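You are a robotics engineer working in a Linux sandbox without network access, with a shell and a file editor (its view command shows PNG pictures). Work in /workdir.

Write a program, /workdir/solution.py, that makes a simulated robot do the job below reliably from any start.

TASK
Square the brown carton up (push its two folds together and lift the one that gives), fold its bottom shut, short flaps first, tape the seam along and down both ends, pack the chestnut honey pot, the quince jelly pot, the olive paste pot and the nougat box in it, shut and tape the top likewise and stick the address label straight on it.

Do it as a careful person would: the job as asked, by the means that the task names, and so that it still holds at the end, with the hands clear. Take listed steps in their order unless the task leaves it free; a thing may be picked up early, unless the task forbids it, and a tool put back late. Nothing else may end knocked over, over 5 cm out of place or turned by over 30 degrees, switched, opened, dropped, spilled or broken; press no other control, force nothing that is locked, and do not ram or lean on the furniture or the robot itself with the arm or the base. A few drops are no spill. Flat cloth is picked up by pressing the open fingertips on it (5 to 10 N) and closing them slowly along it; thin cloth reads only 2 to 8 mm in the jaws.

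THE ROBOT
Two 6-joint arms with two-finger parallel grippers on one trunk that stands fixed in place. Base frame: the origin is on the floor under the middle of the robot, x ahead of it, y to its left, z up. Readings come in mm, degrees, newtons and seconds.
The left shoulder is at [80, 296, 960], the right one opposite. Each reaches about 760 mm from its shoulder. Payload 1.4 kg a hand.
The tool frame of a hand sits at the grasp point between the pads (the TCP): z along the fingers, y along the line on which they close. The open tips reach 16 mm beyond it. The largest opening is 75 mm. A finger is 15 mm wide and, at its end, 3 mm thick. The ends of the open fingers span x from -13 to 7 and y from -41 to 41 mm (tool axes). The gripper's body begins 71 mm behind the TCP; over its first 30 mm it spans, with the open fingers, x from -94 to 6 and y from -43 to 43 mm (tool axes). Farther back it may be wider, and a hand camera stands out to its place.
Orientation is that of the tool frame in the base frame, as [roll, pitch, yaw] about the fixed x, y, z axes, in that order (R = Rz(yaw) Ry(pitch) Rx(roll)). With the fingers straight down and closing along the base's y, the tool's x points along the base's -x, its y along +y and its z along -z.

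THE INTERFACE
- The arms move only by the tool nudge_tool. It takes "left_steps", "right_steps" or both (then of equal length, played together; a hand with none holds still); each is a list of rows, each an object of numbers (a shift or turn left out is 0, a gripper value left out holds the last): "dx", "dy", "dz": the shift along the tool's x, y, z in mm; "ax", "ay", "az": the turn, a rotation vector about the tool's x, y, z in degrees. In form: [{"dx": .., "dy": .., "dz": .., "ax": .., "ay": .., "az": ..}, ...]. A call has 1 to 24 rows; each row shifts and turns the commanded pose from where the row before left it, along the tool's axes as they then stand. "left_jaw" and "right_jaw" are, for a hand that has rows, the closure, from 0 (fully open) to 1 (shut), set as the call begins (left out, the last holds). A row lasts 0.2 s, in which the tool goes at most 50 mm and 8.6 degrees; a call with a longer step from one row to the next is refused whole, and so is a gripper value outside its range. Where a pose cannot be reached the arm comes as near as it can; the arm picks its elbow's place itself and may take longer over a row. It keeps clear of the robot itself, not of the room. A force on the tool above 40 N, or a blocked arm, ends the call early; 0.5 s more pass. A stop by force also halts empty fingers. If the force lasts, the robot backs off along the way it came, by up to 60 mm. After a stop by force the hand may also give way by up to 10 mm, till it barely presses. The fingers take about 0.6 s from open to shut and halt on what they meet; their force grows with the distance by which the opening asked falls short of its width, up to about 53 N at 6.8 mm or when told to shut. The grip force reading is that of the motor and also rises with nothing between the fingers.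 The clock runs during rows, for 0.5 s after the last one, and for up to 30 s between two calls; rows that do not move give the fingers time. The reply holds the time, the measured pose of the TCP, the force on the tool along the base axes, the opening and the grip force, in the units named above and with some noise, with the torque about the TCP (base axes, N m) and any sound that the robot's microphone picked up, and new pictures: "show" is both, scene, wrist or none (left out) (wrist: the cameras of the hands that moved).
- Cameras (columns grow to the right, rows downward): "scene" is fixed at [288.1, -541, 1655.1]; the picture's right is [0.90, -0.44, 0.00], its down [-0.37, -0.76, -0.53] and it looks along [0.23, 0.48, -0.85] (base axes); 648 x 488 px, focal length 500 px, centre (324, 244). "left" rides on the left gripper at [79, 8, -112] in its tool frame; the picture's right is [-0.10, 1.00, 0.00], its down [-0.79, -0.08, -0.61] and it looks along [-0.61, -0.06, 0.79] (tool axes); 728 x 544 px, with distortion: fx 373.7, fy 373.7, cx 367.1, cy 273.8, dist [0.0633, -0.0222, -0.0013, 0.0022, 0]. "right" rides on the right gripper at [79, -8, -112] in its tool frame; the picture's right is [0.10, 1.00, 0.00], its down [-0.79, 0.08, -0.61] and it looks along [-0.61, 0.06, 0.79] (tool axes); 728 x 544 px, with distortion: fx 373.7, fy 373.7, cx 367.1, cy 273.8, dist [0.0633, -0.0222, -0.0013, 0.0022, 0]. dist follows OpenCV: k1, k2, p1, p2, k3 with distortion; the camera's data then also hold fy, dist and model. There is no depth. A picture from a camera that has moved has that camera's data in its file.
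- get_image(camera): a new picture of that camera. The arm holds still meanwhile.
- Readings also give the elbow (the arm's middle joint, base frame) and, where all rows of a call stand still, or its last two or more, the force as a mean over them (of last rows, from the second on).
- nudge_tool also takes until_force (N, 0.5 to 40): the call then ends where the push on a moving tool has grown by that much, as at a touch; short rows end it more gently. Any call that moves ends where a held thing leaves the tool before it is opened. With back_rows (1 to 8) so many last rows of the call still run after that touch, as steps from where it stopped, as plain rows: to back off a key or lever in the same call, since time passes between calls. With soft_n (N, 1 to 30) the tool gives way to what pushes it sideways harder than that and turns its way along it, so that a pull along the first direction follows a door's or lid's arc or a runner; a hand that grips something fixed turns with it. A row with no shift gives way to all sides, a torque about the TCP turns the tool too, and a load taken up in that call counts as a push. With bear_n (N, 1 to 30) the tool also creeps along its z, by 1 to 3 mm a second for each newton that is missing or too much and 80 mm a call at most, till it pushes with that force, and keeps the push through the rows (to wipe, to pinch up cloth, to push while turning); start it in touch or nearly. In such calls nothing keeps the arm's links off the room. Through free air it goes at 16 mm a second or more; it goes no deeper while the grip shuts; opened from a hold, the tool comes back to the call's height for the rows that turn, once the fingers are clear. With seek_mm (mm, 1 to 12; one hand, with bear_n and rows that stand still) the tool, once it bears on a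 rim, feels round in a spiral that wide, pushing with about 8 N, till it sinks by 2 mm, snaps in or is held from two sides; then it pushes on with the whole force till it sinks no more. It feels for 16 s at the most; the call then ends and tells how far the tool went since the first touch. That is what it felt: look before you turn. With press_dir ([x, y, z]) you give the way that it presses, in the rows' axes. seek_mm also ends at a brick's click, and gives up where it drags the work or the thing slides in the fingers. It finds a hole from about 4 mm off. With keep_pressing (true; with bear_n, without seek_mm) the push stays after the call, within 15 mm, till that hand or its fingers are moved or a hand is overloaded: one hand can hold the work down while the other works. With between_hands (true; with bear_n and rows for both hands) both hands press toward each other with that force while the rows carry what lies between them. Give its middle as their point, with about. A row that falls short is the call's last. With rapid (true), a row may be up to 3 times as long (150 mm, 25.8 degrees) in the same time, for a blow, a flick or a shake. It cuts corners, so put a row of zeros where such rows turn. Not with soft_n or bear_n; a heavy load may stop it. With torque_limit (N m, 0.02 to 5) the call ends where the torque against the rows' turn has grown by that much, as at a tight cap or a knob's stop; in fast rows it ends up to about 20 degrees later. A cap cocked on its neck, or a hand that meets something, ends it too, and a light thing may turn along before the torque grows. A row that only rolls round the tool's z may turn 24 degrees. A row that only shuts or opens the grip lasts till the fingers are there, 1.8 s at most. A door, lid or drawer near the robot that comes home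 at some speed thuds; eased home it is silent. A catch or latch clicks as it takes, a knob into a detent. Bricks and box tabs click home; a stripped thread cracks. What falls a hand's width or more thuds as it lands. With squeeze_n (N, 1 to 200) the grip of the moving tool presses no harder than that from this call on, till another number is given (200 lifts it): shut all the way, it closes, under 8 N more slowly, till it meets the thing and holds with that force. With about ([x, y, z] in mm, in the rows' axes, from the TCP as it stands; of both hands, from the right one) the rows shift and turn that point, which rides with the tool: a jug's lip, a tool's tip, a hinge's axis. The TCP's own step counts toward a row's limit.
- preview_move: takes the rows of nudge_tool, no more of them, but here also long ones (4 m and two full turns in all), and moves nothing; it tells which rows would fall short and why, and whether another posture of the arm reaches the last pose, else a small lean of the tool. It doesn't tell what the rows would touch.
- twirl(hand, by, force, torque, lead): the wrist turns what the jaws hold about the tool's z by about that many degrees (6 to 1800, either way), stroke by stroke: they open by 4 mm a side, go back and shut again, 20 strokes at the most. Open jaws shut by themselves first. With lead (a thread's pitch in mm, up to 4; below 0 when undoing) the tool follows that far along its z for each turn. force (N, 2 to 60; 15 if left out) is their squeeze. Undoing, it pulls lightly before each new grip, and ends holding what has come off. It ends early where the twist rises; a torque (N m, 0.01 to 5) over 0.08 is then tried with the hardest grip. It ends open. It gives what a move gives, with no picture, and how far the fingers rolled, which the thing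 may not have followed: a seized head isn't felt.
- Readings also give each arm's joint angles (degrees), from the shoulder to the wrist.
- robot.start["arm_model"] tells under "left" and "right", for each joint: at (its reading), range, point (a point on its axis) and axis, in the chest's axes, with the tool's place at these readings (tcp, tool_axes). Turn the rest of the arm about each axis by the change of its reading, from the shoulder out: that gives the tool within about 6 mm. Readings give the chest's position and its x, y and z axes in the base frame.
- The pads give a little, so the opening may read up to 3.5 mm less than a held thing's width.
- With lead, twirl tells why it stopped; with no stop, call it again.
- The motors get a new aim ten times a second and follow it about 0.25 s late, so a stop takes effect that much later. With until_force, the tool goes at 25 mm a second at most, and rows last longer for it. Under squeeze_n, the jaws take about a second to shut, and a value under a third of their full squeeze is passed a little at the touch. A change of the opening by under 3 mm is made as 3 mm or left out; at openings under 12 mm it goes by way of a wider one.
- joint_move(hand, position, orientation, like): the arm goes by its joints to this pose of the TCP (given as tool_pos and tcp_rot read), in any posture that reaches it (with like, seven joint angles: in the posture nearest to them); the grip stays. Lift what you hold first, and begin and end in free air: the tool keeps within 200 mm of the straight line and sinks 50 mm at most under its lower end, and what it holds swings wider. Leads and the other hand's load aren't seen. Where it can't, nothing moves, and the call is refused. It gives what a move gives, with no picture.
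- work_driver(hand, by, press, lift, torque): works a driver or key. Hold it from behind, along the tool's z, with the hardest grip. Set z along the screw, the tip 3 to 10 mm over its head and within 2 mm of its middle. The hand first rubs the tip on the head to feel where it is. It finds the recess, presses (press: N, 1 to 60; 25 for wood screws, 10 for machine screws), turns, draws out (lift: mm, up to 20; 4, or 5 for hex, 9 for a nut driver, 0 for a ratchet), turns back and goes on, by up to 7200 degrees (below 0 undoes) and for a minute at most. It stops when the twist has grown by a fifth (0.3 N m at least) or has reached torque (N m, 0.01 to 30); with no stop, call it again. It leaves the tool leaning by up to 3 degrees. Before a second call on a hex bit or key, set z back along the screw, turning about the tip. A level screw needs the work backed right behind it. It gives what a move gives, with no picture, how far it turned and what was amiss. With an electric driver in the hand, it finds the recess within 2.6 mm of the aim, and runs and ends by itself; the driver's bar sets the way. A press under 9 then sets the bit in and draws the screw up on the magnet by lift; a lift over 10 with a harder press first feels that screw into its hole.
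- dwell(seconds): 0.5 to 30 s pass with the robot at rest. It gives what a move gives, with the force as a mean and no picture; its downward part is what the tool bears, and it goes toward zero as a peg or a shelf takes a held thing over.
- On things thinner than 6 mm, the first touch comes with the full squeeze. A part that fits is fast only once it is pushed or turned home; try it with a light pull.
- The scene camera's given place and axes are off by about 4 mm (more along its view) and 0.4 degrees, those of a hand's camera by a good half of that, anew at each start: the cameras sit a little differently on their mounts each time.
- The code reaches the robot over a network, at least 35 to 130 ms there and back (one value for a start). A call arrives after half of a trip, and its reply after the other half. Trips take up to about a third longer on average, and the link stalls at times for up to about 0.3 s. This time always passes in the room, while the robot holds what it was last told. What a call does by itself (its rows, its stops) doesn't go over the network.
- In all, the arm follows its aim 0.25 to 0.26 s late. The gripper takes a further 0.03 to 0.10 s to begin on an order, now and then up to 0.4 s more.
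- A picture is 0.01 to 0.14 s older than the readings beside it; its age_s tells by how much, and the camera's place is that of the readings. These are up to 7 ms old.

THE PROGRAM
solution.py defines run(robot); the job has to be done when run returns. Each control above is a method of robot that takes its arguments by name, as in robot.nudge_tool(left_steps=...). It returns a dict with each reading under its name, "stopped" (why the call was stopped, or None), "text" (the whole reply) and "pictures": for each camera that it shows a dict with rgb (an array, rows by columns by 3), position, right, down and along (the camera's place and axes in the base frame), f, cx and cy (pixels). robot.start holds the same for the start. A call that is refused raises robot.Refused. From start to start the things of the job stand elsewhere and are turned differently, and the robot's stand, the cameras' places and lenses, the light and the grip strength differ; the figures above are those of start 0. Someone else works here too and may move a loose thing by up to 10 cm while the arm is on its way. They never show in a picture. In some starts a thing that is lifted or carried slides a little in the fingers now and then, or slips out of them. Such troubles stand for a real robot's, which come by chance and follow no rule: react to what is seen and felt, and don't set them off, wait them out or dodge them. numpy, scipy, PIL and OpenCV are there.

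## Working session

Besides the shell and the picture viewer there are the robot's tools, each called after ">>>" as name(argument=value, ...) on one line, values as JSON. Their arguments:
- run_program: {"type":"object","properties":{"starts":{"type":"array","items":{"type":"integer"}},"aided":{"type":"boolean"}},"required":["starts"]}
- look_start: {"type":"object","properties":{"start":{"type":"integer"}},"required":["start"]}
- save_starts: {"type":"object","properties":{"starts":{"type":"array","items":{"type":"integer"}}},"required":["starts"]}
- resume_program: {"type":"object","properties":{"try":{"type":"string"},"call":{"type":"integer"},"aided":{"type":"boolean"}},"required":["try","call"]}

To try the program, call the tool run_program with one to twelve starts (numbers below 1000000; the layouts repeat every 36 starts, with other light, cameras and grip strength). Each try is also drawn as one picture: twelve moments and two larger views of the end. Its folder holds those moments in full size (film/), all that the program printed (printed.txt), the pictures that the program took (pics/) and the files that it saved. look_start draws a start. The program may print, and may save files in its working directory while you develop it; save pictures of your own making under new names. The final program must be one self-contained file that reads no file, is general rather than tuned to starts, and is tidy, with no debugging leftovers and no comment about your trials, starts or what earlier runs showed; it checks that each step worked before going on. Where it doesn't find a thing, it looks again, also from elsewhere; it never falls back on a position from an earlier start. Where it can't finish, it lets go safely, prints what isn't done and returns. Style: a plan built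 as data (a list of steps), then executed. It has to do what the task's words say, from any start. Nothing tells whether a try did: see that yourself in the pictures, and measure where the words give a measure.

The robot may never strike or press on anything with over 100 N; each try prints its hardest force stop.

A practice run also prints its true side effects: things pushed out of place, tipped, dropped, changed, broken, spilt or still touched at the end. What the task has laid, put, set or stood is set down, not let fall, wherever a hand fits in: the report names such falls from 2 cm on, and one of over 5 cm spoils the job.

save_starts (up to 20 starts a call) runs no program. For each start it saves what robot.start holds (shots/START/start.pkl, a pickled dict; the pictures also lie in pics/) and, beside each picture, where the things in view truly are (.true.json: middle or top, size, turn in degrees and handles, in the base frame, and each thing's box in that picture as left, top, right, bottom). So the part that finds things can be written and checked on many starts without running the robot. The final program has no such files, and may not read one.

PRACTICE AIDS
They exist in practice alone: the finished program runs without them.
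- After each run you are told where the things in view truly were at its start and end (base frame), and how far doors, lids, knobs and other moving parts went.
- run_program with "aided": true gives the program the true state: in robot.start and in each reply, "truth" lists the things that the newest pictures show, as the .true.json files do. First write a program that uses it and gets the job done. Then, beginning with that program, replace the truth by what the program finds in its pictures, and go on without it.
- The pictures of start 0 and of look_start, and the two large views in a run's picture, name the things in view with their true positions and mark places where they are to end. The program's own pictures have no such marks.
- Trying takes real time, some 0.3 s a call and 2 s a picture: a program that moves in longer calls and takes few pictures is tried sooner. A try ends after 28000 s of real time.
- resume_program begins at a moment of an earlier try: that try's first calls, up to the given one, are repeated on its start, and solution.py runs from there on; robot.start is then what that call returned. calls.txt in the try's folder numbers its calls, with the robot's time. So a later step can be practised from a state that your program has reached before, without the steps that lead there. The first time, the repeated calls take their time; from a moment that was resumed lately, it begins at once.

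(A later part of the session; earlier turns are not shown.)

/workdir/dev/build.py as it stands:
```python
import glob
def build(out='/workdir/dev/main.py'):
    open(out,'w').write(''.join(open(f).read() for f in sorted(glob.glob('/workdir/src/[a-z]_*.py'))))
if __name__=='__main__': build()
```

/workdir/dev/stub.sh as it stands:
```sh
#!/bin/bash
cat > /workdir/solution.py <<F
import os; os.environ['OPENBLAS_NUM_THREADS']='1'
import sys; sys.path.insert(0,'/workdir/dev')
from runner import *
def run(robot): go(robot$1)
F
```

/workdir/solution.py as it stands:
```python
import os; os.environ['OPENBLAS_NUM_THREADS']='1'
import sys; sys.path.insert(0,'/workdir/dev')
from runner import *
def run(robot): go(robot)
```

```bash
cd /workdir && cat src/e_job.py src/f_square.py
```

```text
# ---------------------------------------------------------------- the job

def HOOK(*a): pass


SEAM = spin(2, 122.0) @ X
FAR = np.cross(SEAM, Z)

# The gun's roller along the seam and above it, the gun's lean, and its push ahead and down in N.
STROKE = {
    'up': [(-55, -45, -15, 0, 0), (-30, -47, -40, 0, 0), (-25, -47, -40, 0, 0), (-18, -47, -40, 0, 0),
           (-12, -47, -40, 2, 0), *[(-12, up, -40, 4, 0) for up in (-46, -33, -21, -9)], (-12, -4, -40, 1, 0)],
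    'along': [(-14, 14, -35, 0, 0), (-2, 16, -15, 0, 0), (0, 12, 0, 0, 2),
              *[(along, 12, 0, 0, 6) for along in (3, 15, 30, 45, 60, 75, 90, 105)]],
    'on': [(105 + 2 * lean - lean // 60 * 5, 12, lean, 0, 6) for lean in range(10, 61, 10)],
    'down': [(224, 12, 62, 0, 2), (243, 14, 70, 0, 0), (243, -2, 70, 0, 0), (239, -3, 70, -2, 0),
             *[(239, up, 70, -4, 0) for up in (-5, -17, -31, -45)],
             *[(239, -45, lean, -3, 0) for lean in (55, 45, 35, 28)], (270, -37, 35, 0, 0)]}


BENCH, PACKING = vec(420, -120), vec(380, -55)
ATTEMPTS = 3
RAISED = -15.0
FIXED = ('feeder', 'label', 'leaflet', 'gun')


def squared(carton):
    """How the flat carton will lie once it has been pushed open and has sprung back."""
    return carton.changed(opened=58).folded(BOTTOM, {LEFT_END: RAISED})


def seam_of(carton):
    """The frame at the right end of the seam on top: x along the seam, z up."""
    along = carton.outward(carton.wall_toward(SEAM))
    return pose(carton.frame[:3, 3], axes(Z, along)) @ pose((-LENGTH / 2 - CARD, 0, HINGE[FRONT] + CARD / 2))


def first_possible(action, choices):
    for choice in choices[:-1]:
        try:
            return action(choice)
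        except NoRoom:
            pass
    return action(choices[-1])


class Job:
    def __init__(self, robot):
        self.rig = Rig(robot)
        self.carton = self.gun = self.gun_home = self.label = None
        self.loose = list(GOODS)

    def attempt(self, step, *arguments):
        """Does a step; where it goes wrong, lets go and begins it anew."""
        for left in reversed(range(ATTEMPTS)):
            try:
                return step(self, *arguments)
            except Trouble as trouble:
                print('RETRY', trouble)
                self.stand_back()
                if not left:
                    raise

    def stand_back(self):
        """Sets down what the hands carry, lets go and takes them out of the way."""
        for action in (self.put_back, self.release, self.rig.park):
            for hand in (RIGHT, LEFT):
                with suppress(Trouble, self.rig.robot.Refused):
                    action(hand)

    def put_back(self, hand):
        rig, arm = self.rig, self.rig[hand]
        if len(arm.load) and arm.width > 1.2:
            rig.travel(hand, shifted(arm.taken_at, 70 * Z), step=25, twist=6)
            rig.move({hand: arm.taken_at}, step=6)
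        arm.load = NO_LOAD

    def release(self, hand):
        arm = self.rig[hand]
        if not len(arm.load) and self.rig.clearance(hand, arm.q) < 5:
            self.let_go(hand, min(arm.width + 12, 75), 45)

    # ---- finding things

    def keep(self, carton):
        self.carton = carton
        self.rig.things['carton'] = carton.boxes()

    def survey(self):
        """Finds the flat carton and, from pictures of it, how far the joints are off their readings."""
        rig = self.rig
        rig.things['unknown'] = [block((170, 1000), (-800, 600), (TABLE, TABLE + 85)),
                                 block((640, 1000), (-600, 200), (TABLE, 1050))]
        for hand in HANDS:
            self.synchronise(hand)
        views = [rig.picture(hand) for hand in HANDS]
        for hand in HANDS:
            rig.park(hand)
        views.append(rig.picture('scene'))
        spot = spot_flat_carton(views)
        for y in (-150, -350, 50):
            if spot is None:
                views += filter(None, [rig.look(RIGHT if y < 0 else LEFT, vec(430, y, TABLE), X * 0.3 - Z, 420)])
                spot = spot_flat_carton(views)
        if spot is None:
            raise Trouble('the flat carton is not to be seen')
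        middle = Carton(spot).frame[:3, 3]
        for hand in HANDS:
            views += rig.tour(hand, middle, 8)
            rig.park(hand)
        spread = np.r_[ARM_SPREAD, ARM_SPREAD, SCENE_SPREAD]
        for _ in range(2):
            fit = Fit(flat_shape, spot, (30, 30, 6), views, 48, sway=rig.camera_pose, extra_spread=spread)
            for view in views:
                view.frame = rig.camera_pose(view, fit.extra)
            spot = right_way_round(fit.values, views)
            if norm(spot - fit.values) < 1:
                break
        if fit.quality < 0.5:
            raise Trouble('what was taken for the flat carton does not have its shape')
        for hand, errors in zip(HANDS, fit.extra[:-6].reshape(2, -1)):
            rig[hand].calibrate(errors)
        rig.scene_error = fit.extra[-6:]
        self.keep(Carton(spot))
        self.views, self.fit = views[2:], fit

    def synchronise(self, hand):
        """Makes the commanded pose known by asking for the pose where the hand is."""
        arm = self.rig[hand]
        angles = Rotation.from_matrix(arm.aim[:3, :3]).as_euler('xyz', degrees=True)
        try:
            arm.note(self.rig.robot.joint_move(hand=hand, position=arm.aim[:3, 3].tolist(), orientation=angles.tolist(),
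                                               like=np.insert(solve(hand, arm.aim)[0], 2, 0).tolist()))
        except self.rig.robot.Refused:
            pass

    def search(self, name, spot):
        """Looks over the table from more and more places till spot(views) finds a thing."""
        for x, y in [(x, y) for x in (150, 350) for y in (250, 0, -250, -500)] + [(None, None)]:
            found = spot(self.views)
            if found is not None:
                return found
            if x is not None:
                self.views += filter(None, [self.rig.look(LEFT if y >= 0 else RIGHT, vec(self.front + x, y, TABLE),
                                                          vec(x / 500, 0, -1), 400)])
        raise Trouble(f'the {name} is not to be seen')

    def find_the_rest(self):
        """Finds the table's edges and what else stands on it."""
        rig, views = self.rig, self.views
        self.front = -table_edge(views, -X, np.arange(-450, -90, 4.0), np.arange(-700, 300, 15.0))
        middle = vec(self.front + 170, self.carton.spot[1] + 290, TABLE + 30)
        looks = {LEFT: [(vec(-30, 40, 0), -Z), (vec(40, -60, 0), vec(1, -.3, -1)), (vec(70, 40, 0), vec(.6, -.6, -1))],
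                 RIGHT: [(vec(20, -60, 0), vec(.4, 1, -1)), (vec(280, -390, 50), vec(1, 0, -.6))]}
        self.views = views[:1]
        for hand in HANDS:
            self.views += filter(None, [rig.look(hand, middle + by, sight, 380) for by, sight in looks[hand]])
            if hand == LEFT:
                rig.park(hand)
        self.side = table_edge(views + self.views, Y, np.arange(250, 650, 4.0), self.front + np.arange(20, 600, 15.0))
        rig.things['leaflet'] = self.search('leaflet', lambda seen: spot_leaflet(seen + views[1::3], self.front))
        self.keep_label(self.search('label', spot_label))
        for name in GOODS:
            rig.things[name] = [self.search(name, lambda seen: self.spot(name, seen, middle, 330))]
        del rig.things['unknown'][1]
        self.find_gun()
        del rig.things['unknown']
        self.bench, self.packing = self.stand_near(BENCH, (570, 440)), self.stand_near(PACKING, (490, 490))
        print('table', self.front, self.side, 'bench', self.bench, self.packing)

    def screens(self, *skip):
        return [box.corners() for name, boxes in self.rig.things.items() if name not in skip for box in boxes]

    def room_around(self, outlines, wanted):
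        """A cost for outlines (..., n, 3) that leave less than the wanted room to things that are to stay."""
        return sum(np.maximum(room - apart(outlines, box.corners()), 0)
                   for name, room in zip(FIXED, wanted) for box in self.rig.things[name][:3])

    def stand_near(self, wish, reaches):
        """The nearest place where the carton has room to be worked on."""
        moves, far = table_moves(np.r_[wish, 0], 120, 5)
        outline = place(pose(np.r_[wish, 0], axes(Z, SEAM)), CORNERS * (LENGTH / 2 + CARD, WIDTH / 2 + CARD, 0))
        outlines = outline + moves[:, None, :3, 3]
        overhang = np.maximum(self.front - 25 - outlines[..., 0].min(1), 0)
        stretch = sum(np.maximum(norm(wish + moves[:, :2, 3] - shoulder_axis(hand)[:2]) - reach, 0)
                      for hand, reach in zip(HANDS, reaches))
        return wish + moves[np.argmin(far + stretch + 3 * (self.room_around(outlines, (25, 25, 80, 25)) + overhang)), :2, 3]

    def measure(self, views, guess, shear, flaps):
        """Fits the carton to pictures; shear and flaps tell how far its angles may be off the guess."""
        def carton(values):
            return guess.changed(spot=values[:3], opened=values[3], flaps=values[4:].reshape(2, 4))
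        spread = np.r_[12, 12, 4, shear, np.broadcast_to(flaps, (2, 4)).ravel()]
        fit = Fit(lambda values: {'card': carton(values).parts()}, np.r_[guess.spot, guess.opened, guess.flaps.ravel()],
                  spread, views, 16, {'card': self.screens('carton', 'leaflet')})
        return fit.quality * (fit.matched > 30), carton(fit.values), fit

    def find_carton(self, hands, shear=1.0, flaps=1.5, reach=110.0):
        """Looks at the carton, from more places if need be, and keeps where it is found."""
        rig, views = self.rig, [self.rig.picture('scene')]
        for attempt in range(4):
            middle = self.carton.frame[:3, 3]
            for hand in hands:
                sight = unit((middle - shoulder_axis(hand)) * (1, 1, 0)) @ spin(2, (0, 45, -45, 0)[attempt])
                views += filter(None, [rig.look(hand, middle, 0.7 * sight - Z, 400 + 40 * attempt, firm=0.5)])
            moves, far = table_moves(middle, reach, 10, range(-20, 21, 5))
            found = []
            for opened in self.carton.opened + np.array([-1, 0, 1] if shear > 4 else [0]) * shear:
                guess = self.carton.changed(opened=opened)
                score = match(views, [('card', guess.rim(), 1)], moves) - far / 4000
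                found.append(self.measure(views, guess.moved(moves[score.argmax()]), shear, flaps))
            quality, carton, self.fit = max(found, key=lambda one: one[0])
            self.views = views
            if quality > 0.7:
                return self.keep(carton)
        raise Trouble('the carton is not to be seen as it should be')

    # ---- hands at work

    def pick(self, hand, states, offers, width=0.0, skip=(), other=None):
        """The best of the ways on offer, while the carton goes through its states."""
        work = in_turn([state.boxes() for state in states])
        self.k = self.rig.choose(hand, *offers, ('carton', *skip), width, work, other=other)
        way = offers[0][self.k]
        print(hand, self.rig.chosen, way[1, :3, 3], way[1, :3, 2] * 100, way[-1, :3, 2] * 100)
        return way

    def follow(self, ways, widths, outcome, force=5.0):
        """Takes hands to the beginnings of their ways and along them together, pushing ahead with their fingertips."""
        rig = self.rig
        for hand, way in ways.items():
            rig.travel(hand, way[0], jaws={hand: widths[hand]}, margin=15)
            rig.guide(hand, TIP)
        count = len(way)
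        for k in [0, *range(count), count - 1]:
            ahead = {hand: unit(place(way[k], TIP) - place(way[k - 1], TIP)) * (k > 1) for hand, way in ways.items()}
            off = rig.glide({hand: way[k] for hand, way in ways.items()}, {hand: force * ahead[hand] for hand in ways}, 7, 4)
            print('   off', k, *[o[:3] for o in off.values()], *[rig[hand].force for hand in ways])
        self.keep(outcome)

    def grasp(self, hand, before, frame, width, squeeze):
        """Takes the open fingers to a frame from one before it, and shuts them."""
        rig = self.rig
        rig.travel(hand, before, jaws={hand: width}, margin=15)
        rig.guide(hand, 0 * Z)
        for target in (nudged(before, share * change_between(before, frame)) for share in (0.15, 0.3, 0.8, 1)):
            off = rig.glide({hand: target}, step=10)
        rig.grip(hand, 0, hold=6, squeeze_n=squeeze)
        print('   grasp', off[hand], rig[hand].width)
        rig[hand].taken_at = frame
        return rig[hand].width

    def let_go(self, hand, width=20.0, back=55.0):
        self.rig.grip(hand, width, hold=4)
        self.rig.back_off(hand, back)

    def press(self, hand, frames, force):
        """Leads the fingertips through frames and presses them down at the last."""
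        self.rig.guide(hand, TIP)
        for frame in frames:
            self.rig.glide({hand: frame})
        self.rig.glide({hand: frames[-1]}, {hand: -force * Z})

    def lift_off(self, hand, height=45.0):
        rig, frame = self.rig, self.rig[hand].led
        rig.glide({hand: frame})
        rig.glide({hand: shifted(frame, height * Z)}, step=9)

    def leaning(self, count, spread=0.8):
        """Rotations of a hand that points more or less down, and how far each leans."""
        random = self.rig.random
        pointing = unit(random.normal(0, 1, (count, 3)) * (1, 1, 0) * random.uniform(0, spread, (count, 1)) - Z)
        return axes(pointing, random.normal(0, 1, (count, 3))), np.degrees(np.arccos(-pointing[:, 2]))

    # ---- squaring up

    def low_ways(self, carton, heading, tilts, swings, points, count=1500):
        """Ways for the lower edge of shut fingertips, which point along a heading and down; and their cost."""
        random, frame = self.rig.random, flat_pose(*carton.spot)
        tilt, swing, flip = random.uniform(*tilts[::2], count), random.uniform(*swings, count), random.choice([-1, 1], count)
        rotation = axes(spin(2, swing) @ heading * sin(tilt)[:, None] - np.outer(cos(tilt), Z), y=np.outer(flip, heading))
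        edge = vec(-1, 0, 15) - np.outer(3 * flip, Y)
        return (np.stack([by_tip(point, rotation, edge) for point in place(frame, points)], 1),
                np.abs(tilt - tilts[1]) + 20 * np.abs(swing) / np.abs(swings).max())

    def pin_way(self, carton, skip=()):
        """How the left fingertips rub the upper layer's flap up by its edge, and get under it onto the lower layer."""
        rubbing = [(-48 - FLAP * cos(angle), 2.5 + FLAP * sin(angle)) for angle in (0, 4, 14, 28)]
        points = [(x, -25, z) for x, z in [(-152, 40), (-152, 4), (-140, 2.5), *rubbing, (-120, 14), (-120, 1)]]
        ways, cost = self.low_ways(carton, carton.ahead, (25, 32, 42), (-25, 25), points)
        sweep = block((-108, 130), (-270, 180), (75, 170), flat_pose(*carton.spot))
        return ways[self.rig.choose(LEFT, ways[:, [0, 1, -2]], cost, ['carton', 'other', *skip], 0, [sweep])]

    def push_way(self, carton, pin, skip=()):
        """How the right fingertips get behind the right fold and take it up."""
        points = [(-100, -285, 40), (-100, -285, 3), (-100, -267, 3), (-100, -190, 140), (-100, -70, 150),
                  (-100, -262, 170)]
        ways, cost = self.low_ways(carton, carton.left, (15, 41, 50), (-50, 35), points)
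        return ways[self.rig.choose(RIGHT, ways, cost, ['carton', *skip], 0, [], other=self.rig[LEFT].reach(pin[-1])[0])]

    def slides(self):
        """The flat carton at moments on ways to where it has room to be squared up, the best way first."""
        carton, random, count = self.carton, self.rig.random, 3000
        middle, frame = carton.frame[:3, 3] * (1, 1, 0), flat_pose(*carton.spot)
        wish = vec(max(450, self.front + 130), -165, 0)
        shifts = wish - middle + random.normal(0, (25, 55, 0), (count, 3))
        turns = wrap(random.normal(-12, 9, count) - carton.spot[2])
        shifts[0], turns[0] = 0, 0
        shares, lead = np.linspace(0, 1, 7), random.choice([0.3, 1, 3], (count, 1))
        moves = pose(middle + shifts[:, None] * np.minimum(shares * np.maximum(lead, 1), 1)[..., None],
                     spin(2, turns[:, None] * np.minimum(shares / np.minimum(lead, 1), 1))) @ pose(-middle)

        def corners(x, y, some):
            return block(x, y, (0, 0), frame).corners()[::2] @ np.swapaxes(some[..., :3, :3], -1, -2) + some[..., None, :3, 3]
        tight = self.room_around(corners((-131, 131), (-274, 114), moves), (12, 0, 12, 12))
        ends = corners((-131, 131), (-300, 150), moves[:, -1])
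        pin, push = np.transpose(moves[:, -1] @ frame @ np.transpose([(-143, -36, 0, 1), (-100, -285, 0, 1)]))[:, 0]
        pinches = squared(carton).flap(BOTTOM, LEFT_END).frame @ pose(20 * Z, spin(1, vec(35, 47, 58)) @ DOWN @ spin(2, 180))
        wrist = self.rig[RIGHT].reach(moves[:, -1:] @ pinches)[1].max(1)
        cost = (0.15 * norm(middle + shifts - wish) + 25 * (turns != 0) + 5 * np.maximum(14 - wrist, 0)
                + 10 * (tight - tight[:, :1]).max(1) + self.room_around(ends, (0, 0, 15, 15))
                + 2 * np.maximum(max(315, self.front) - pin, 0) + 2 * np.maximum(275 - push, 0))
        self.cost = np.sort(cost)[0]
        return [[carton.moved(move) for move in moves[k]] for k in np.argsort(cost)[:200]]

    def plan_squaring(self):
        def tried(path):
            self.push_way(path[-1], self.pin_way(path[-1], GOODS), GOODS)
            self.upending(squared(path[-1]), ['other', *GOODS])
            return path
        return first_possible(tried, self.slides())

    def slide(self, path):
        """Both hands' fingertips draw the flat carton over the table."""
        rig, ways, other, count = self.rig, {}, None, 2000
        for hand, span in ((LEFT, (-45, 90)), (RIGHT, (-255, -160))):
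            rotation, lean = self.leaning(count)
            spots = rig.random.uniform((-40, span[0], 11), (40, span[1], 11), (count, 3))
            way = np.stack([touching(place(flat_pose(*state.spot), spots), Z, rotation) for state in path[:1] + path], 1)
            way[:, 0] = shifted(way[:, 0], 45 * Z)
            ways[hand] = self.pick(hand, path[:1] + path, (way, lean), 0, ['other'] * (other is None), other)
            other = rig[hand].reach(ways[hand])[0]
        for hand, way in ways.items():
            rig.travel(hand, way[0], jaws={hand: 0}, margin=15)
            rig.guide(hand, TIP)
        for k, force in [(1, 0), *((k, 7) for k in range(1, len(path) + 1)), (-1, 0)]:
            rig.glide({hand: way[k] for hand, way in ways.items()}, dict.fromkeys(HANDS, -force * Z), step=8)
        rig.glide({hand: shifted(way[-1], 50 * Z) for hand, way in ways.items()}, step=12)
        self.keep(path[-1])

    def find_flat_carton(self, hand):
        """Looks at the flat carton anew. Tells how far it lay from where it was thought to be."""
        rig, was = self.rig, self.carton
        views = [rig.picture('scene')]
        for sight in (-Z, vec(.5, 0, -1), vec(0, .5 * SIDE[hand], -1)):
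            views += filter(None, [rig.look(hand, place(was.frame, (-60 * SIDE[hand], 0, -40)), sight, 320)])
            for guess in (was.spot, spot_flat_carton(views)):
                if guess is not None:
                    if cos(guess[2] - was.spot[2]) < 0:
                        guess = half_turned(guess)
                    self.fit = Fit(flat_shape, guess, (15, 15, 5), views, 24, {'card': self.screens('carton', 'leaflet')})
                    if self.fit.quality > 0.6 and self.fit.matched > 40:
                        self.keep(was.changed(spot=self.fit.values, opened=FLAT))
                        return norm(self.carton.rim() - was.rim()).max()
        raise Trouble('the flat carton is not to be seen')

    def lay_out(self):
        """Takes the goods out of the way and draws the flat carton to where both hands can work on it."""
        for _ in range(4):
            path = self.plan_squaring()
            stays = norm(path[-1].spot - path[0].spot) < 1
            print('slide', path[0].spot, path[-1].spot, round(self.cost))
            self.make_room([state.rim() for state in path]
                           + [block((-200, 131), (-300, 140), (0, 0), flat_pose(*path[-1].spot)).corners()])
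            if self.find_flat_carton(LEFT) < 15:
                if stays:
                    return
                error = flat_pose(*self.carton.spot) @ inverse(flat_pose(*path[0].spot))
                self.rig.park(RIGHT)
                self.slide([state.moved(error) for state in path])
                if self.find_flat_carton(LEFT) < 20:
                    return

    def pin_lower_layer(self):
        """Gets the left fingertips onto the lower layer, while the right ones keep the carton from sliding."""
        rig, count = self.rig, 2000
        frame, pin = flat_pose(*self.carton.spot), self.pin_way(self.carton)
        rotation, lean = self.leaning(count)
        spots = place(frame, rig.random.uniform((-20, -110, 11), (25, -60, 11), (count, 3)))
        holds = np.stack([touching(spots + height * Z, Z, rotation) for height in (45, 0)], 1)
        hold = holds[rig.choose(RIGHT, holds, lean, ['carton'], 0, [], 35, rig.joints(LEFT, pin[6:7]))]
        rig.travel(LEFT, pin[0], jaws={LEFT: 0}, margin=15)
        rig.travel(RIGHT, hold[0], jaws={RIGHT: 0}, margin=15)
        self.press(RIGHT, hold, 10)
        rig.guide(LEFT, TIP)
        for target, ahead, up in zip(pin[1:], (0, 0, 5, 5, 5, 4, 0, 0), (0, 0, 0, 2, 4, 4, 0, -2)):
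            rig.glide({LEFT: target}, {LEFT: ahead * frame[:3, 0] + up * Z})
            print('tip', place(inverse(frame) @ rig[LEFT].tool, TIP), rig[LEFT].force @ frame[:3, :3], rig[RIGHT].force[2])
        self.lift_off(RIGHT)
        rig.glide({LEFT: pin[-1]}, {LEFT: -13 * Z})
        self.keep(self.carton.folded(BOTTOM, {LEFT_END: RAISED}))
        self.find_flat_carton(RIGHT)
        HOOK(self, 'pinned')
        inside, _, height = place(inverse(flat_pose(*self.carton.spot)) @ rig[LEFT].tool, TIP)
        print('pin at', vec(inside, _, height))
        if inside < -127 or height > 6:
            raise Trouble('the fingertips are not on the lower layer')
        return pin

    def square_up(self):
        """The left hand holds the lower layer fast while the right one pushes the folds together and lifts its own."""
        rig = self.rig
        self.lay_out()
        rig.park(RIGHT)
        pin = self.pin_lower_layer()
        push, left = self.push_way(self.carton, pin), self.carton.left
        rig.travel(RIGHT, push[0], jaws={RIGHT: 0}, margin=15)
        rig.move({RIGHT: push[1]})
        rig.settle({RIGHT: push[1]}, 1)
        rig.shift(RIGHT, 8 * left)
        touched = rig.touch({RIGHT: left}, 30)
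        at_fold = rig[RIGHT].goal

        def arc(angle, press):
            return shifted(at_fold, left * (WIDTH * (1 - cos(angle)) + press) + Z * (WIDTH * sin(angle) - min(angle, 90) / 10))
        rig.move({RIGHT: [arc(angle, 6 * max(cos(angle), 0)) for angle in (0, 5, 10, 20, 35, 55, 75, 90, 108)]}, step=6)
        HOOK(self, 'raised', touched)
        rig.robot.dwell(seconds=4)
        rig.move({RIGHT: [arc(90, -5), arc(70, -15), arc(55, -35), shifted(arc(55, -60), 40 * Z)]}, step=10)
        rig.glide({LEFT: shifted(pin[-1], 6 * Z)})
        rig.glide({LEFT: [shifted(pin[1], 5 * Z), shifted(pin[0], -25 * self.carton.ahead)]}, step=8)
        self.keep(squared(self.carton))
        rig.park(LEFT)
        self.find_carton([RIGHT], shear=14, flaps=(3, 8, 3, 3))
        if self.carton.opened < 35:
            self.keep(self.carton.changed(opened=FLAT))
            raise Trouble('the carton has stayed flat')

    def upending(self, carton, skip=()):
        """How the right hand takes the tube by a bottom flap and stands it on its top flaps; and how it then stands."""
        def tried(angle):
            goal = Carton((0, 0, yaw_of(-FAR) + angle), carton.opened + 14, 90, carton.flaps)
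            goal = goal.moved(pose(np.r_[self.bench - goal.frame[:2, 3], 0]))
            states = [carton, carton, carton.changed(lift=60), goal.changed(lift=40), goal]
            return self.pick(RIGHT, states, self.pinches(states, BOTTOM, LEFT_END), 16, skip), goal
        return first_possible(tried, (6, 15, 25))

    def stand_on_head(self):
        rig, carton = self.rig, self.carton
        way, standing = self.upending(carton)
        self.pinch(RIGHT, way)
        rig.move({RIGHT: way[2]}, step=10)
        rig[RIGHT].load = carton.balls(way[1])
        del rig.things['carton']
        rig.travel(RIGHT, way[3], step=22, twist=6, margin=15)
        rig.move({RIGHT: way[4]}, step=6)
        rig[RIGHT].load = NO_LOAD
        self.keep(standing)
        self.let_go(RIGHT, 30)
        self.find_carton([RIGHT], shear=8, flaps=3)

    def push_past_square(self, angle, share):
        """The right hand holds its end of the standing tube; the left one pushes the opposite fold on toward it.

        The end walls turn by a share of the angle's change, the long walls by the rest.
        """
        rig, carton, (left, right, _, near) = self.rig, self.carton, self.sides()

        def at(opened, middle):
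            sheared = carton.changed(opened=opened).folded(BOTTOM, {right: 0})
            return sheared.placed(middle, left, spin(2, share * (opened - 90)) @ SEAM)
        moves, far = table_moves(np.r_[self.bench, 0], 110, 10)
        tight = self.room_around(at(angle, self.bench).rim() + moves[:, None, :3, 3], (25, 25, 30, 25))
        middle = self.bench + moves[np.argmin(far + 5 * tight), :2, 3]
        stages = np.linspace(np.r_[carton.opened, carton.frame[:2, 3]], np.r_[angle, middle], 6)[1:]
        states = [carton] * 2 + [at(stage[0], stage[1:]) for stage in stages] + [at(88, self.bench)]
        holding = self.pick(RIGHT, states, self.pinches(states, BOTTOM, right), 16, ['other'])
        pushing = self.pick(LEFT, states, self.clasps(states, near, (-85, 0, 25)), other=rig.joints(RIGHT, holding))
        self.pinch(RIGHT, holding)
        rig.travel(LEFT, pushing[0], jaws={LEFT: 0}, margin=15)
        rig.move({LEFT: pushing[1:-1], RIGHT: holding[1:-1]}, step=7, twist=3.5, hold=20)
        HOOK(self, 'past')
        rig.move({LEFT: pushing[-1], RIGHT: holding[-1]}, step=7, twist=3.5)
        self.keep(states[-1])
        self.let_go(RIGHT, 30)
        rig.park(LEFT)
        self.find_carton([RIGHT], shear=8, flaps=4)

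    def set_square(self):
        for angle in (138, 150, 155):
            if self.carton.opened < 78:
                first_possible(lambda how: self.push_past_square(*how),
                               [(angle - less, share) for less in (0, 15) for share in (0.4, 0.6, 0.2)])
        if abs(self.carton.opened - 90) > 16:
            raise Trouble('the tube does not stay square')
```

```bash
cd /workdir && python dev/build.py && dev/stub.sh && cat src/g_flaps.py
```

```text
    # ---- the flaps

    def sides(self):
        """The walls at the seam's left and right end, the far one and the near one."""
        return [self.carton.wall_toward(way) for way in (SEAM, -SEAM, FAR, -FAR)]

    def folding(self, end, *stages, start=None):
        """The carton at moments on its way through stages of flap angles; the first moment comes twice."""
        states = [start or self.carton] * 2
        for goals in stages:
            start = states[-1].flaps[end]
            count = int(max(abs(goal - start[wall]) for wall, goal in goals.items()) / 14) + 1
            states += [states[-1].folded(end, {wall: start[wall] + k / count * (goal - start[wall])
                                               for wall, goal in goals.items()}) for k in range(1, count + 1)]
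        return states

    def pinches(self, states, end, wall, corner=None, count=4000):
        """Ways for a hand to pinch a flap and go with it, beginning clear of it; and their cost.

        It is taken at its free edge, or at the corner that lies toward a direction.
        """
        random, flaps = self.rig.random, [state.flap(end, wall) for state in states]
        along, slant = random.uniform(-1, 1, count) * (flaps[0].half[0] - 20), random.uniform(-62, 62, count)
        depth, cost = np.full(count, 20.0), 0.1 * np.abs(slant)
        if corner is not None:
            sign, depth = np.sign(flaps[0].frame[:3, 0] @ corner), random.uniform(16, 30, count)
            along, slant = sign * (flaps[0].half[0] - random.uniform(14, 24, count)), sign * (65 + slant / 3)
        rotation = spin(1, slant) @ DOWN @ spin(2, random.choice([0, 180], count))
        grips = pose(np.outer(along, X) + np.outer(FLAP / 2 - depth, Z), rotation)
        ways = np.array([flap.frame for flap in flaps]) @ grips[:, None]
        ways[:, 0] = ways[:, 0] @ pose(-52 * Z)
        return ways, cost

    def pinch(self, hand, way):
        if not 1.2 < self.grasp(hand, way[0], way[1], 32, 30) < 6:
            raise Trouble('the flap is not in the fingers')

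    def pushes(self, states, end, wall, outs, sideways, toward, width=0.0, count=4000):
        """Ways for a fingertip to follow a flap, beginning clear of it; and their cost.

        The tip slips from outs[0] to outs[1] from the hinge, at a place in the range sideways, counted from
        the flap's middle toward a direction. Of open fingers, the outer one pushes and both end level.
        """
        random, outward = self.rig.random, states[0].outward(wall)
        side = np.cross(Z, outward) * np.sign(np.cross(Z, outward) @ toward)
        angles = np.array([state.flaps[end, wall] for state in states])
        share = (angles - angles[0]) / (angles[-1] - angles[0])
        points, normals = map(np.array, zip(*[state.on_flap(end, wall, out) for state, out
                                              in zip(states, outs[0] + share * (outs[1] - outs[0]))]))
        points[0] += 12 * normals[0] + 30 * Z
        points[1] += 6 * normals[1]
        points = points + random.uniform(*sideways, (count, 1, 1)) * side
        first = random.uniform(-15, 55, count)
        last = np.zeros(count) if width else random.uniform(-25, 55, count)
        lean = (first[:, None] + np.outer(last - first, share))[..., None]
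        slant = random.uniform(-50, 50, (count, 1, 1)) + random.uniform(-25, 25, (count, 1, 1)) * (1 - share[:, None])
        pointing = -(outward * sin(lean) + Z * cos(lean)) * cos(slant) + side * sin(slant)
        if width:
            flip = random.choice([-1, 1], (count, 1, 1))
            rotation = axes(pointing, y=outward * flip)
            points = points - rotation[..., 1] * flip * (width / 2 + TIP_HALF[1])
        else:
            rotation = axes(pointing, random.normal(0, 1, (count, 1, 3)) * (1, 1, 0))
        return touching(points, normals, rotation), 0.2 * np.abs(first - 25) + 0.1 * np.abs(slant[:, -1, 0])

    def bend(self, states, end, walls, corner=None):
        """Each hand pinches the flap of its wall and takes it through the carton's states; they keep hold."""
        rig, ways, other = self.rig, {}, None
        for hand, wall in walls.items():
            skip = ['other'] * (other is None and len(walls) > 1)
            ways[hand] = self.pick(hand, states, self.pinches(states, end, wall, corner), 16, skip, other)
            other = rig[hand].reach(ways[hand])[0]
        for hand, way in ways.items():
            self.pinch(hand, way)
        rig.move({hand: way[2:-1] for hand, way in ways.items()}, step=7, twist=3.5, hold=15)
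        rig.settle({hand: way[-2] for hand, way in ways.items()})
        rig.move({hand: way[-1] for hand, way in ways.items()}, step=7, twist=3.5)
        self.keep(states[-1])

    def lean_flap(self, end, wall):
        """The right hand leans a short flap in and keeps hold; it pulls the carton square and into place meanwhile."""
        carton = self.carton
        square = carton.opened_to(135 - carton.opened / 2, (wall + 2) % 4)
        states = [carton, carton, square] + [square.folded(end, {wall: angle})
                                             for angle in np.linspace(carton.flaps[end, wall], 52, 6)[1:]]
        there = states[-1].changed(opened=90).placed(self.bench, self.sides()[0], SEAM)
        self.bend(states + [there, there.folded(end, {wall: 30})], end, {RIGHT: wall})

    def span_flaps(self, end, carton, skip=()):
        """How the right hand's open fingers push the right short flap down and come to rest on both."""
        _, right, far, _ = self.sides()
        states = self.folding(end, {right: 97}, start=carton)
        with self.rig.keeping_free([carton.folded(end, {far: angle}).flap(end, far) for angle in (20, 40, 60, 80)]):
            return states, self.pick(RIGHT, states, self.pushes(states, end, right, (63, 72), (15, 55), -FAR, 75), 75, skip)

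    def lean_left_flap(self, end):
        if self.carton.flaps[end, self.sides()[0]] < 18:
            self.lean_flap(end, self.sides()[0])
            self.let_go(RIGHT)
            self.find_carton([RIGHT], shear=4, flaps=3)

    def fold_short_flaps(self, end):
        """Folds both short flaps down and leans the far long one over them, which keeps them there."""
        rig, (left, right, far, near) = self.rig, self.sides()
        if self.carton.flaps[end, right] < 18:
            self.lean_flap(end, right)
            self.find_carton([LEFT], shear=3, flaps=3, reach=30)
        else:
            self.bring_to(self.bench)
            self.keep(self.carton.folded(end, {left: 25, right: 25}))
        HOOK(self, 'locked')
        states = self.folding(end, {left: 101})
        later = rig.joints(RIGHT, self.span_flaps(end, states[-1], ['other'])[1])
        with rig.keeping_free([Balls(*rig[RIGHT].balls(later[[0, 2, 4, -1]], 75))]):
            way = self.pick(LEFT, states, self.pushes(states, end, left, (64, 58), (-55, 55), FAR))
        self.follow({LEFT: way}, {LEFT: 0}, states[-1])
        self.release(RIGHT)
        self.find_carton([RIGHT], shear=2, flaps=4, reach=30)
        HOOK(self, 'shortL')
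        states, way = self.span_flaps(end, self.carton)
        self.follow({RIGHT: way}, {RIGHT: 75}, states[-1])
        rig.back_off(LEFT, 40)
        self.keep(self.carton.folded(end, {left: 95}))
        HOOK(self, 'shorts')
        try:
            self.lean_long_flap(end, far)
        finally:
            rig.move({RIGHT: way[-2::-1]}, step=14)
        self.keep(self.carton.folded(end, {left: 86, right: 86}))
        rig.park(RIGHT)
        self.let_go(LEFT)
        self.find_carton([LEFT], shear=2, flaps=4)
        if self.carton.flaps[end, far] < 22:
            raise Trouble('the long flap does not stay over the short ones')

    def fold_long_flaps(self, end):
        far, near = self.sides()[2:]
        self.bring_to(self.bench)
        if self.carton.flaps[end, near] < 22:
            self.lean_long_flap(end, near)
            self.let_go(LEFT)
            self.find_carton([LEFT], shear=2, flaps=4)
        HOOK(self, 'long')
        self.crease(end)
        if self.carton.flaps[end, [far, near]].min() < 38:
            raise Trouble('the long flaps spring back too far')

    def lean_long_flap(self, end, wall):
        """The left hand takes a long flap by its corner, bends it as far as there is room and keeps hold."""
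        def bend(angle):
            states = self.folding(end, {wall: angle}) + [self.carton.folded(end, {wall: 0.6 * angle})]
            self.bend(states, end, {LEFT: wall}, SEAM)
        first_possible(bend, (70, 63, 57, 52, 47))

    def crease(self, end):
        """Presses both leaning long flaps right down, from opposite sides, so that they spring back less."""
        rig, (far, near) = self.rig, self.sides()[2:]
        states = self.folding(end, {far: 89, near: 89})
        top = pose(self.carton.frame[:3, 3] + HINGE[FRONT] * Z, axes(Z, SEAM))
        rig.grip(LEFT, 0)
        with rig.keeping_free([block((-300, -30), (-200, 200), (100, 400), top)]):
            left = self.pick(LEFT, states, self.pushes(states, end, far, (65, 60), (0, 15), SEAM), skip=['other'])
        right = self.pick(RIGHT, states, self.pushes(states, end, near, (65, 60), (-15, 0), SEAM),
                          other=rig[LEFT].reach(left)[0])
        self.follow({LEFT: left, RIGHT: right}, {LEFT: 0, RIGHT: 0}, self.carton.folded(end, {far: 48, near: 48}))
        rig.robot.dwell(seconds=8)
        rig.move({LEFT: left[-2::-1], RIGHT: right[-2::-1]}, step=14)
        rig.park(LEFT)
        self.find_carton([RIGHT], shear=1, flaps=4, reach=30)

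    # ---- turning over

    def clasps(self, path, wall, spot, count=3000):
        """Ways for shut fingertips to press on a wall and go with the carton, beginning and ending clear; and their cost.

        The spot is given in the carton's axes, from the wall's middle. The hand may tip less than the carton,
        which then swings on the fingertips by its own weight.
        """
        random, frames = self.rig.random, np.array([state.boxes()[wall].frame for state in path])
        own_axes = frames[0, :3, :3].T @ path[0].frame[:3, :3]
        around, slant, lag = random.uniform((0, 25, 0), (360, 72, 0.7), (count, 1, 3)).T[..., None].swapaxes(1, 2)
        rotation = axes((X * cos(around) + Z * sin(around)) * sin(slant) + Y * cos(slant), random.normal(0, 1, (count, 1, 3)))
        rotation = spin(1, own_axes[1, 0] * lag[..., 0] * [path[0].tipped - state.tipped for state in path]) @ rotation
        grips = touching(own_axes @ spot - CARD / 2 * Y, -Y, rotation)
        grips[:, [0, -1]] = shifted(grips[:, [0, -1]], -22 * Y)
        return frames @ grips, (0.3 * np.abs(slant - 45) + 40 * lag).ravel()

    def tip_over(self, goal, spot, lift=14.0):
        """Takes the carton between both hands' fingertips and sets it down as the goal shows it."""
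        rig, start = self.rig, self.carton
        change = np.r_[goal.spot[:2] - start.spot[:2], wrap(goal.spot[2] - start.spot[2])]
        path = [start] * 2 + [start.changed(spot=start.spot + change * k, lift=lift,
                                            tipped=start.tipped + k * (goal.tipped - start.tipped))
                              for k in np.linspace(0, 1, 7)] + [goal] * 2
        walls = dict(zip(HANDS, self.sides()))
        ways = {hand: self.pick(hand, path, self.clasps(path, wall, spot), 0, ['other']) for hand, wall in walls.items()}
        for hand, way in ways.items():
            rig.travel(hand, way[0], jaws={hand: 0}, margin=15)
            rig.guide(hand, TIP)
        for k, force in [(0, 0), (1, 0), (1, 3), *((k, 12) for k in range(1, len(path) - 1)), (-2, 0), (-1, 0)]:
            off = rig.glide({hand: way[k] for hand, way in ways.items()},
                            {hand: -force * path[k].outward(wall) for hand, wall in walls.items()})
            HOOK(self, k, off)
        self.keep(goal)
        self.find_carton([RIGHT], shear=1, flaps=3)

    def bring_to(self, middle):
        """Slides the carton to a place, with its seam the usual way, unless it stands so."""
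        goal = self.carton.placed(middle, self.sides()[0], SEAM)
        if norm(goal.rim() - self.carton.rim()).max() > 45:
            self.tip_over(goal, (0, 0, 0), 0)

    def turn_upright(self):
        self.make_room()
        left = self.sides()[0]
        for tipped, middle, spot in ((0, self.bench, (0, 60, 22)), (-90, self.packing, (0, -10, 32))):
            if self.carton.tipped > tipped:
                self.tip_over(self.carton.changed(tipped=tipped).placed(middle, left, SEAM), spot)

    def swing_short_flaps(self, angle, rest, middle):
        """Both hands bend the short top flaps to an angle, from which they spring back, and draw the carton to a place."""
        left, right = self.sides()[:2]
        states = self.folding(TOP, {left: angle, right: angle}) + [self.carton.folded(TOP, {left: rest, right: rest})]
        self.bend(states + [states[-1].placed(middle, left, SEAM)] * 2, TOP, {LEFT: left, RIGHT: right})
        for hand in HANDS:
            self.let_go(hand)
        self.rig.park(LEFT)
        self.find_carton([RIGHT], shear=0.3, flaps=5)

    def raise_short_flaps(self):
        for name in GOODS:
            self.rig.things.pop(name, None)
        first_possible(lambda angle: self.swing_short_flaps(angle, 0.55 * angle - 12, self.bench), (18, 10, 3))

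    def open_out(self):
        self.swing_short_flaps(-52, -28, self.packing)
        self.rig.park(RIGHT)
```

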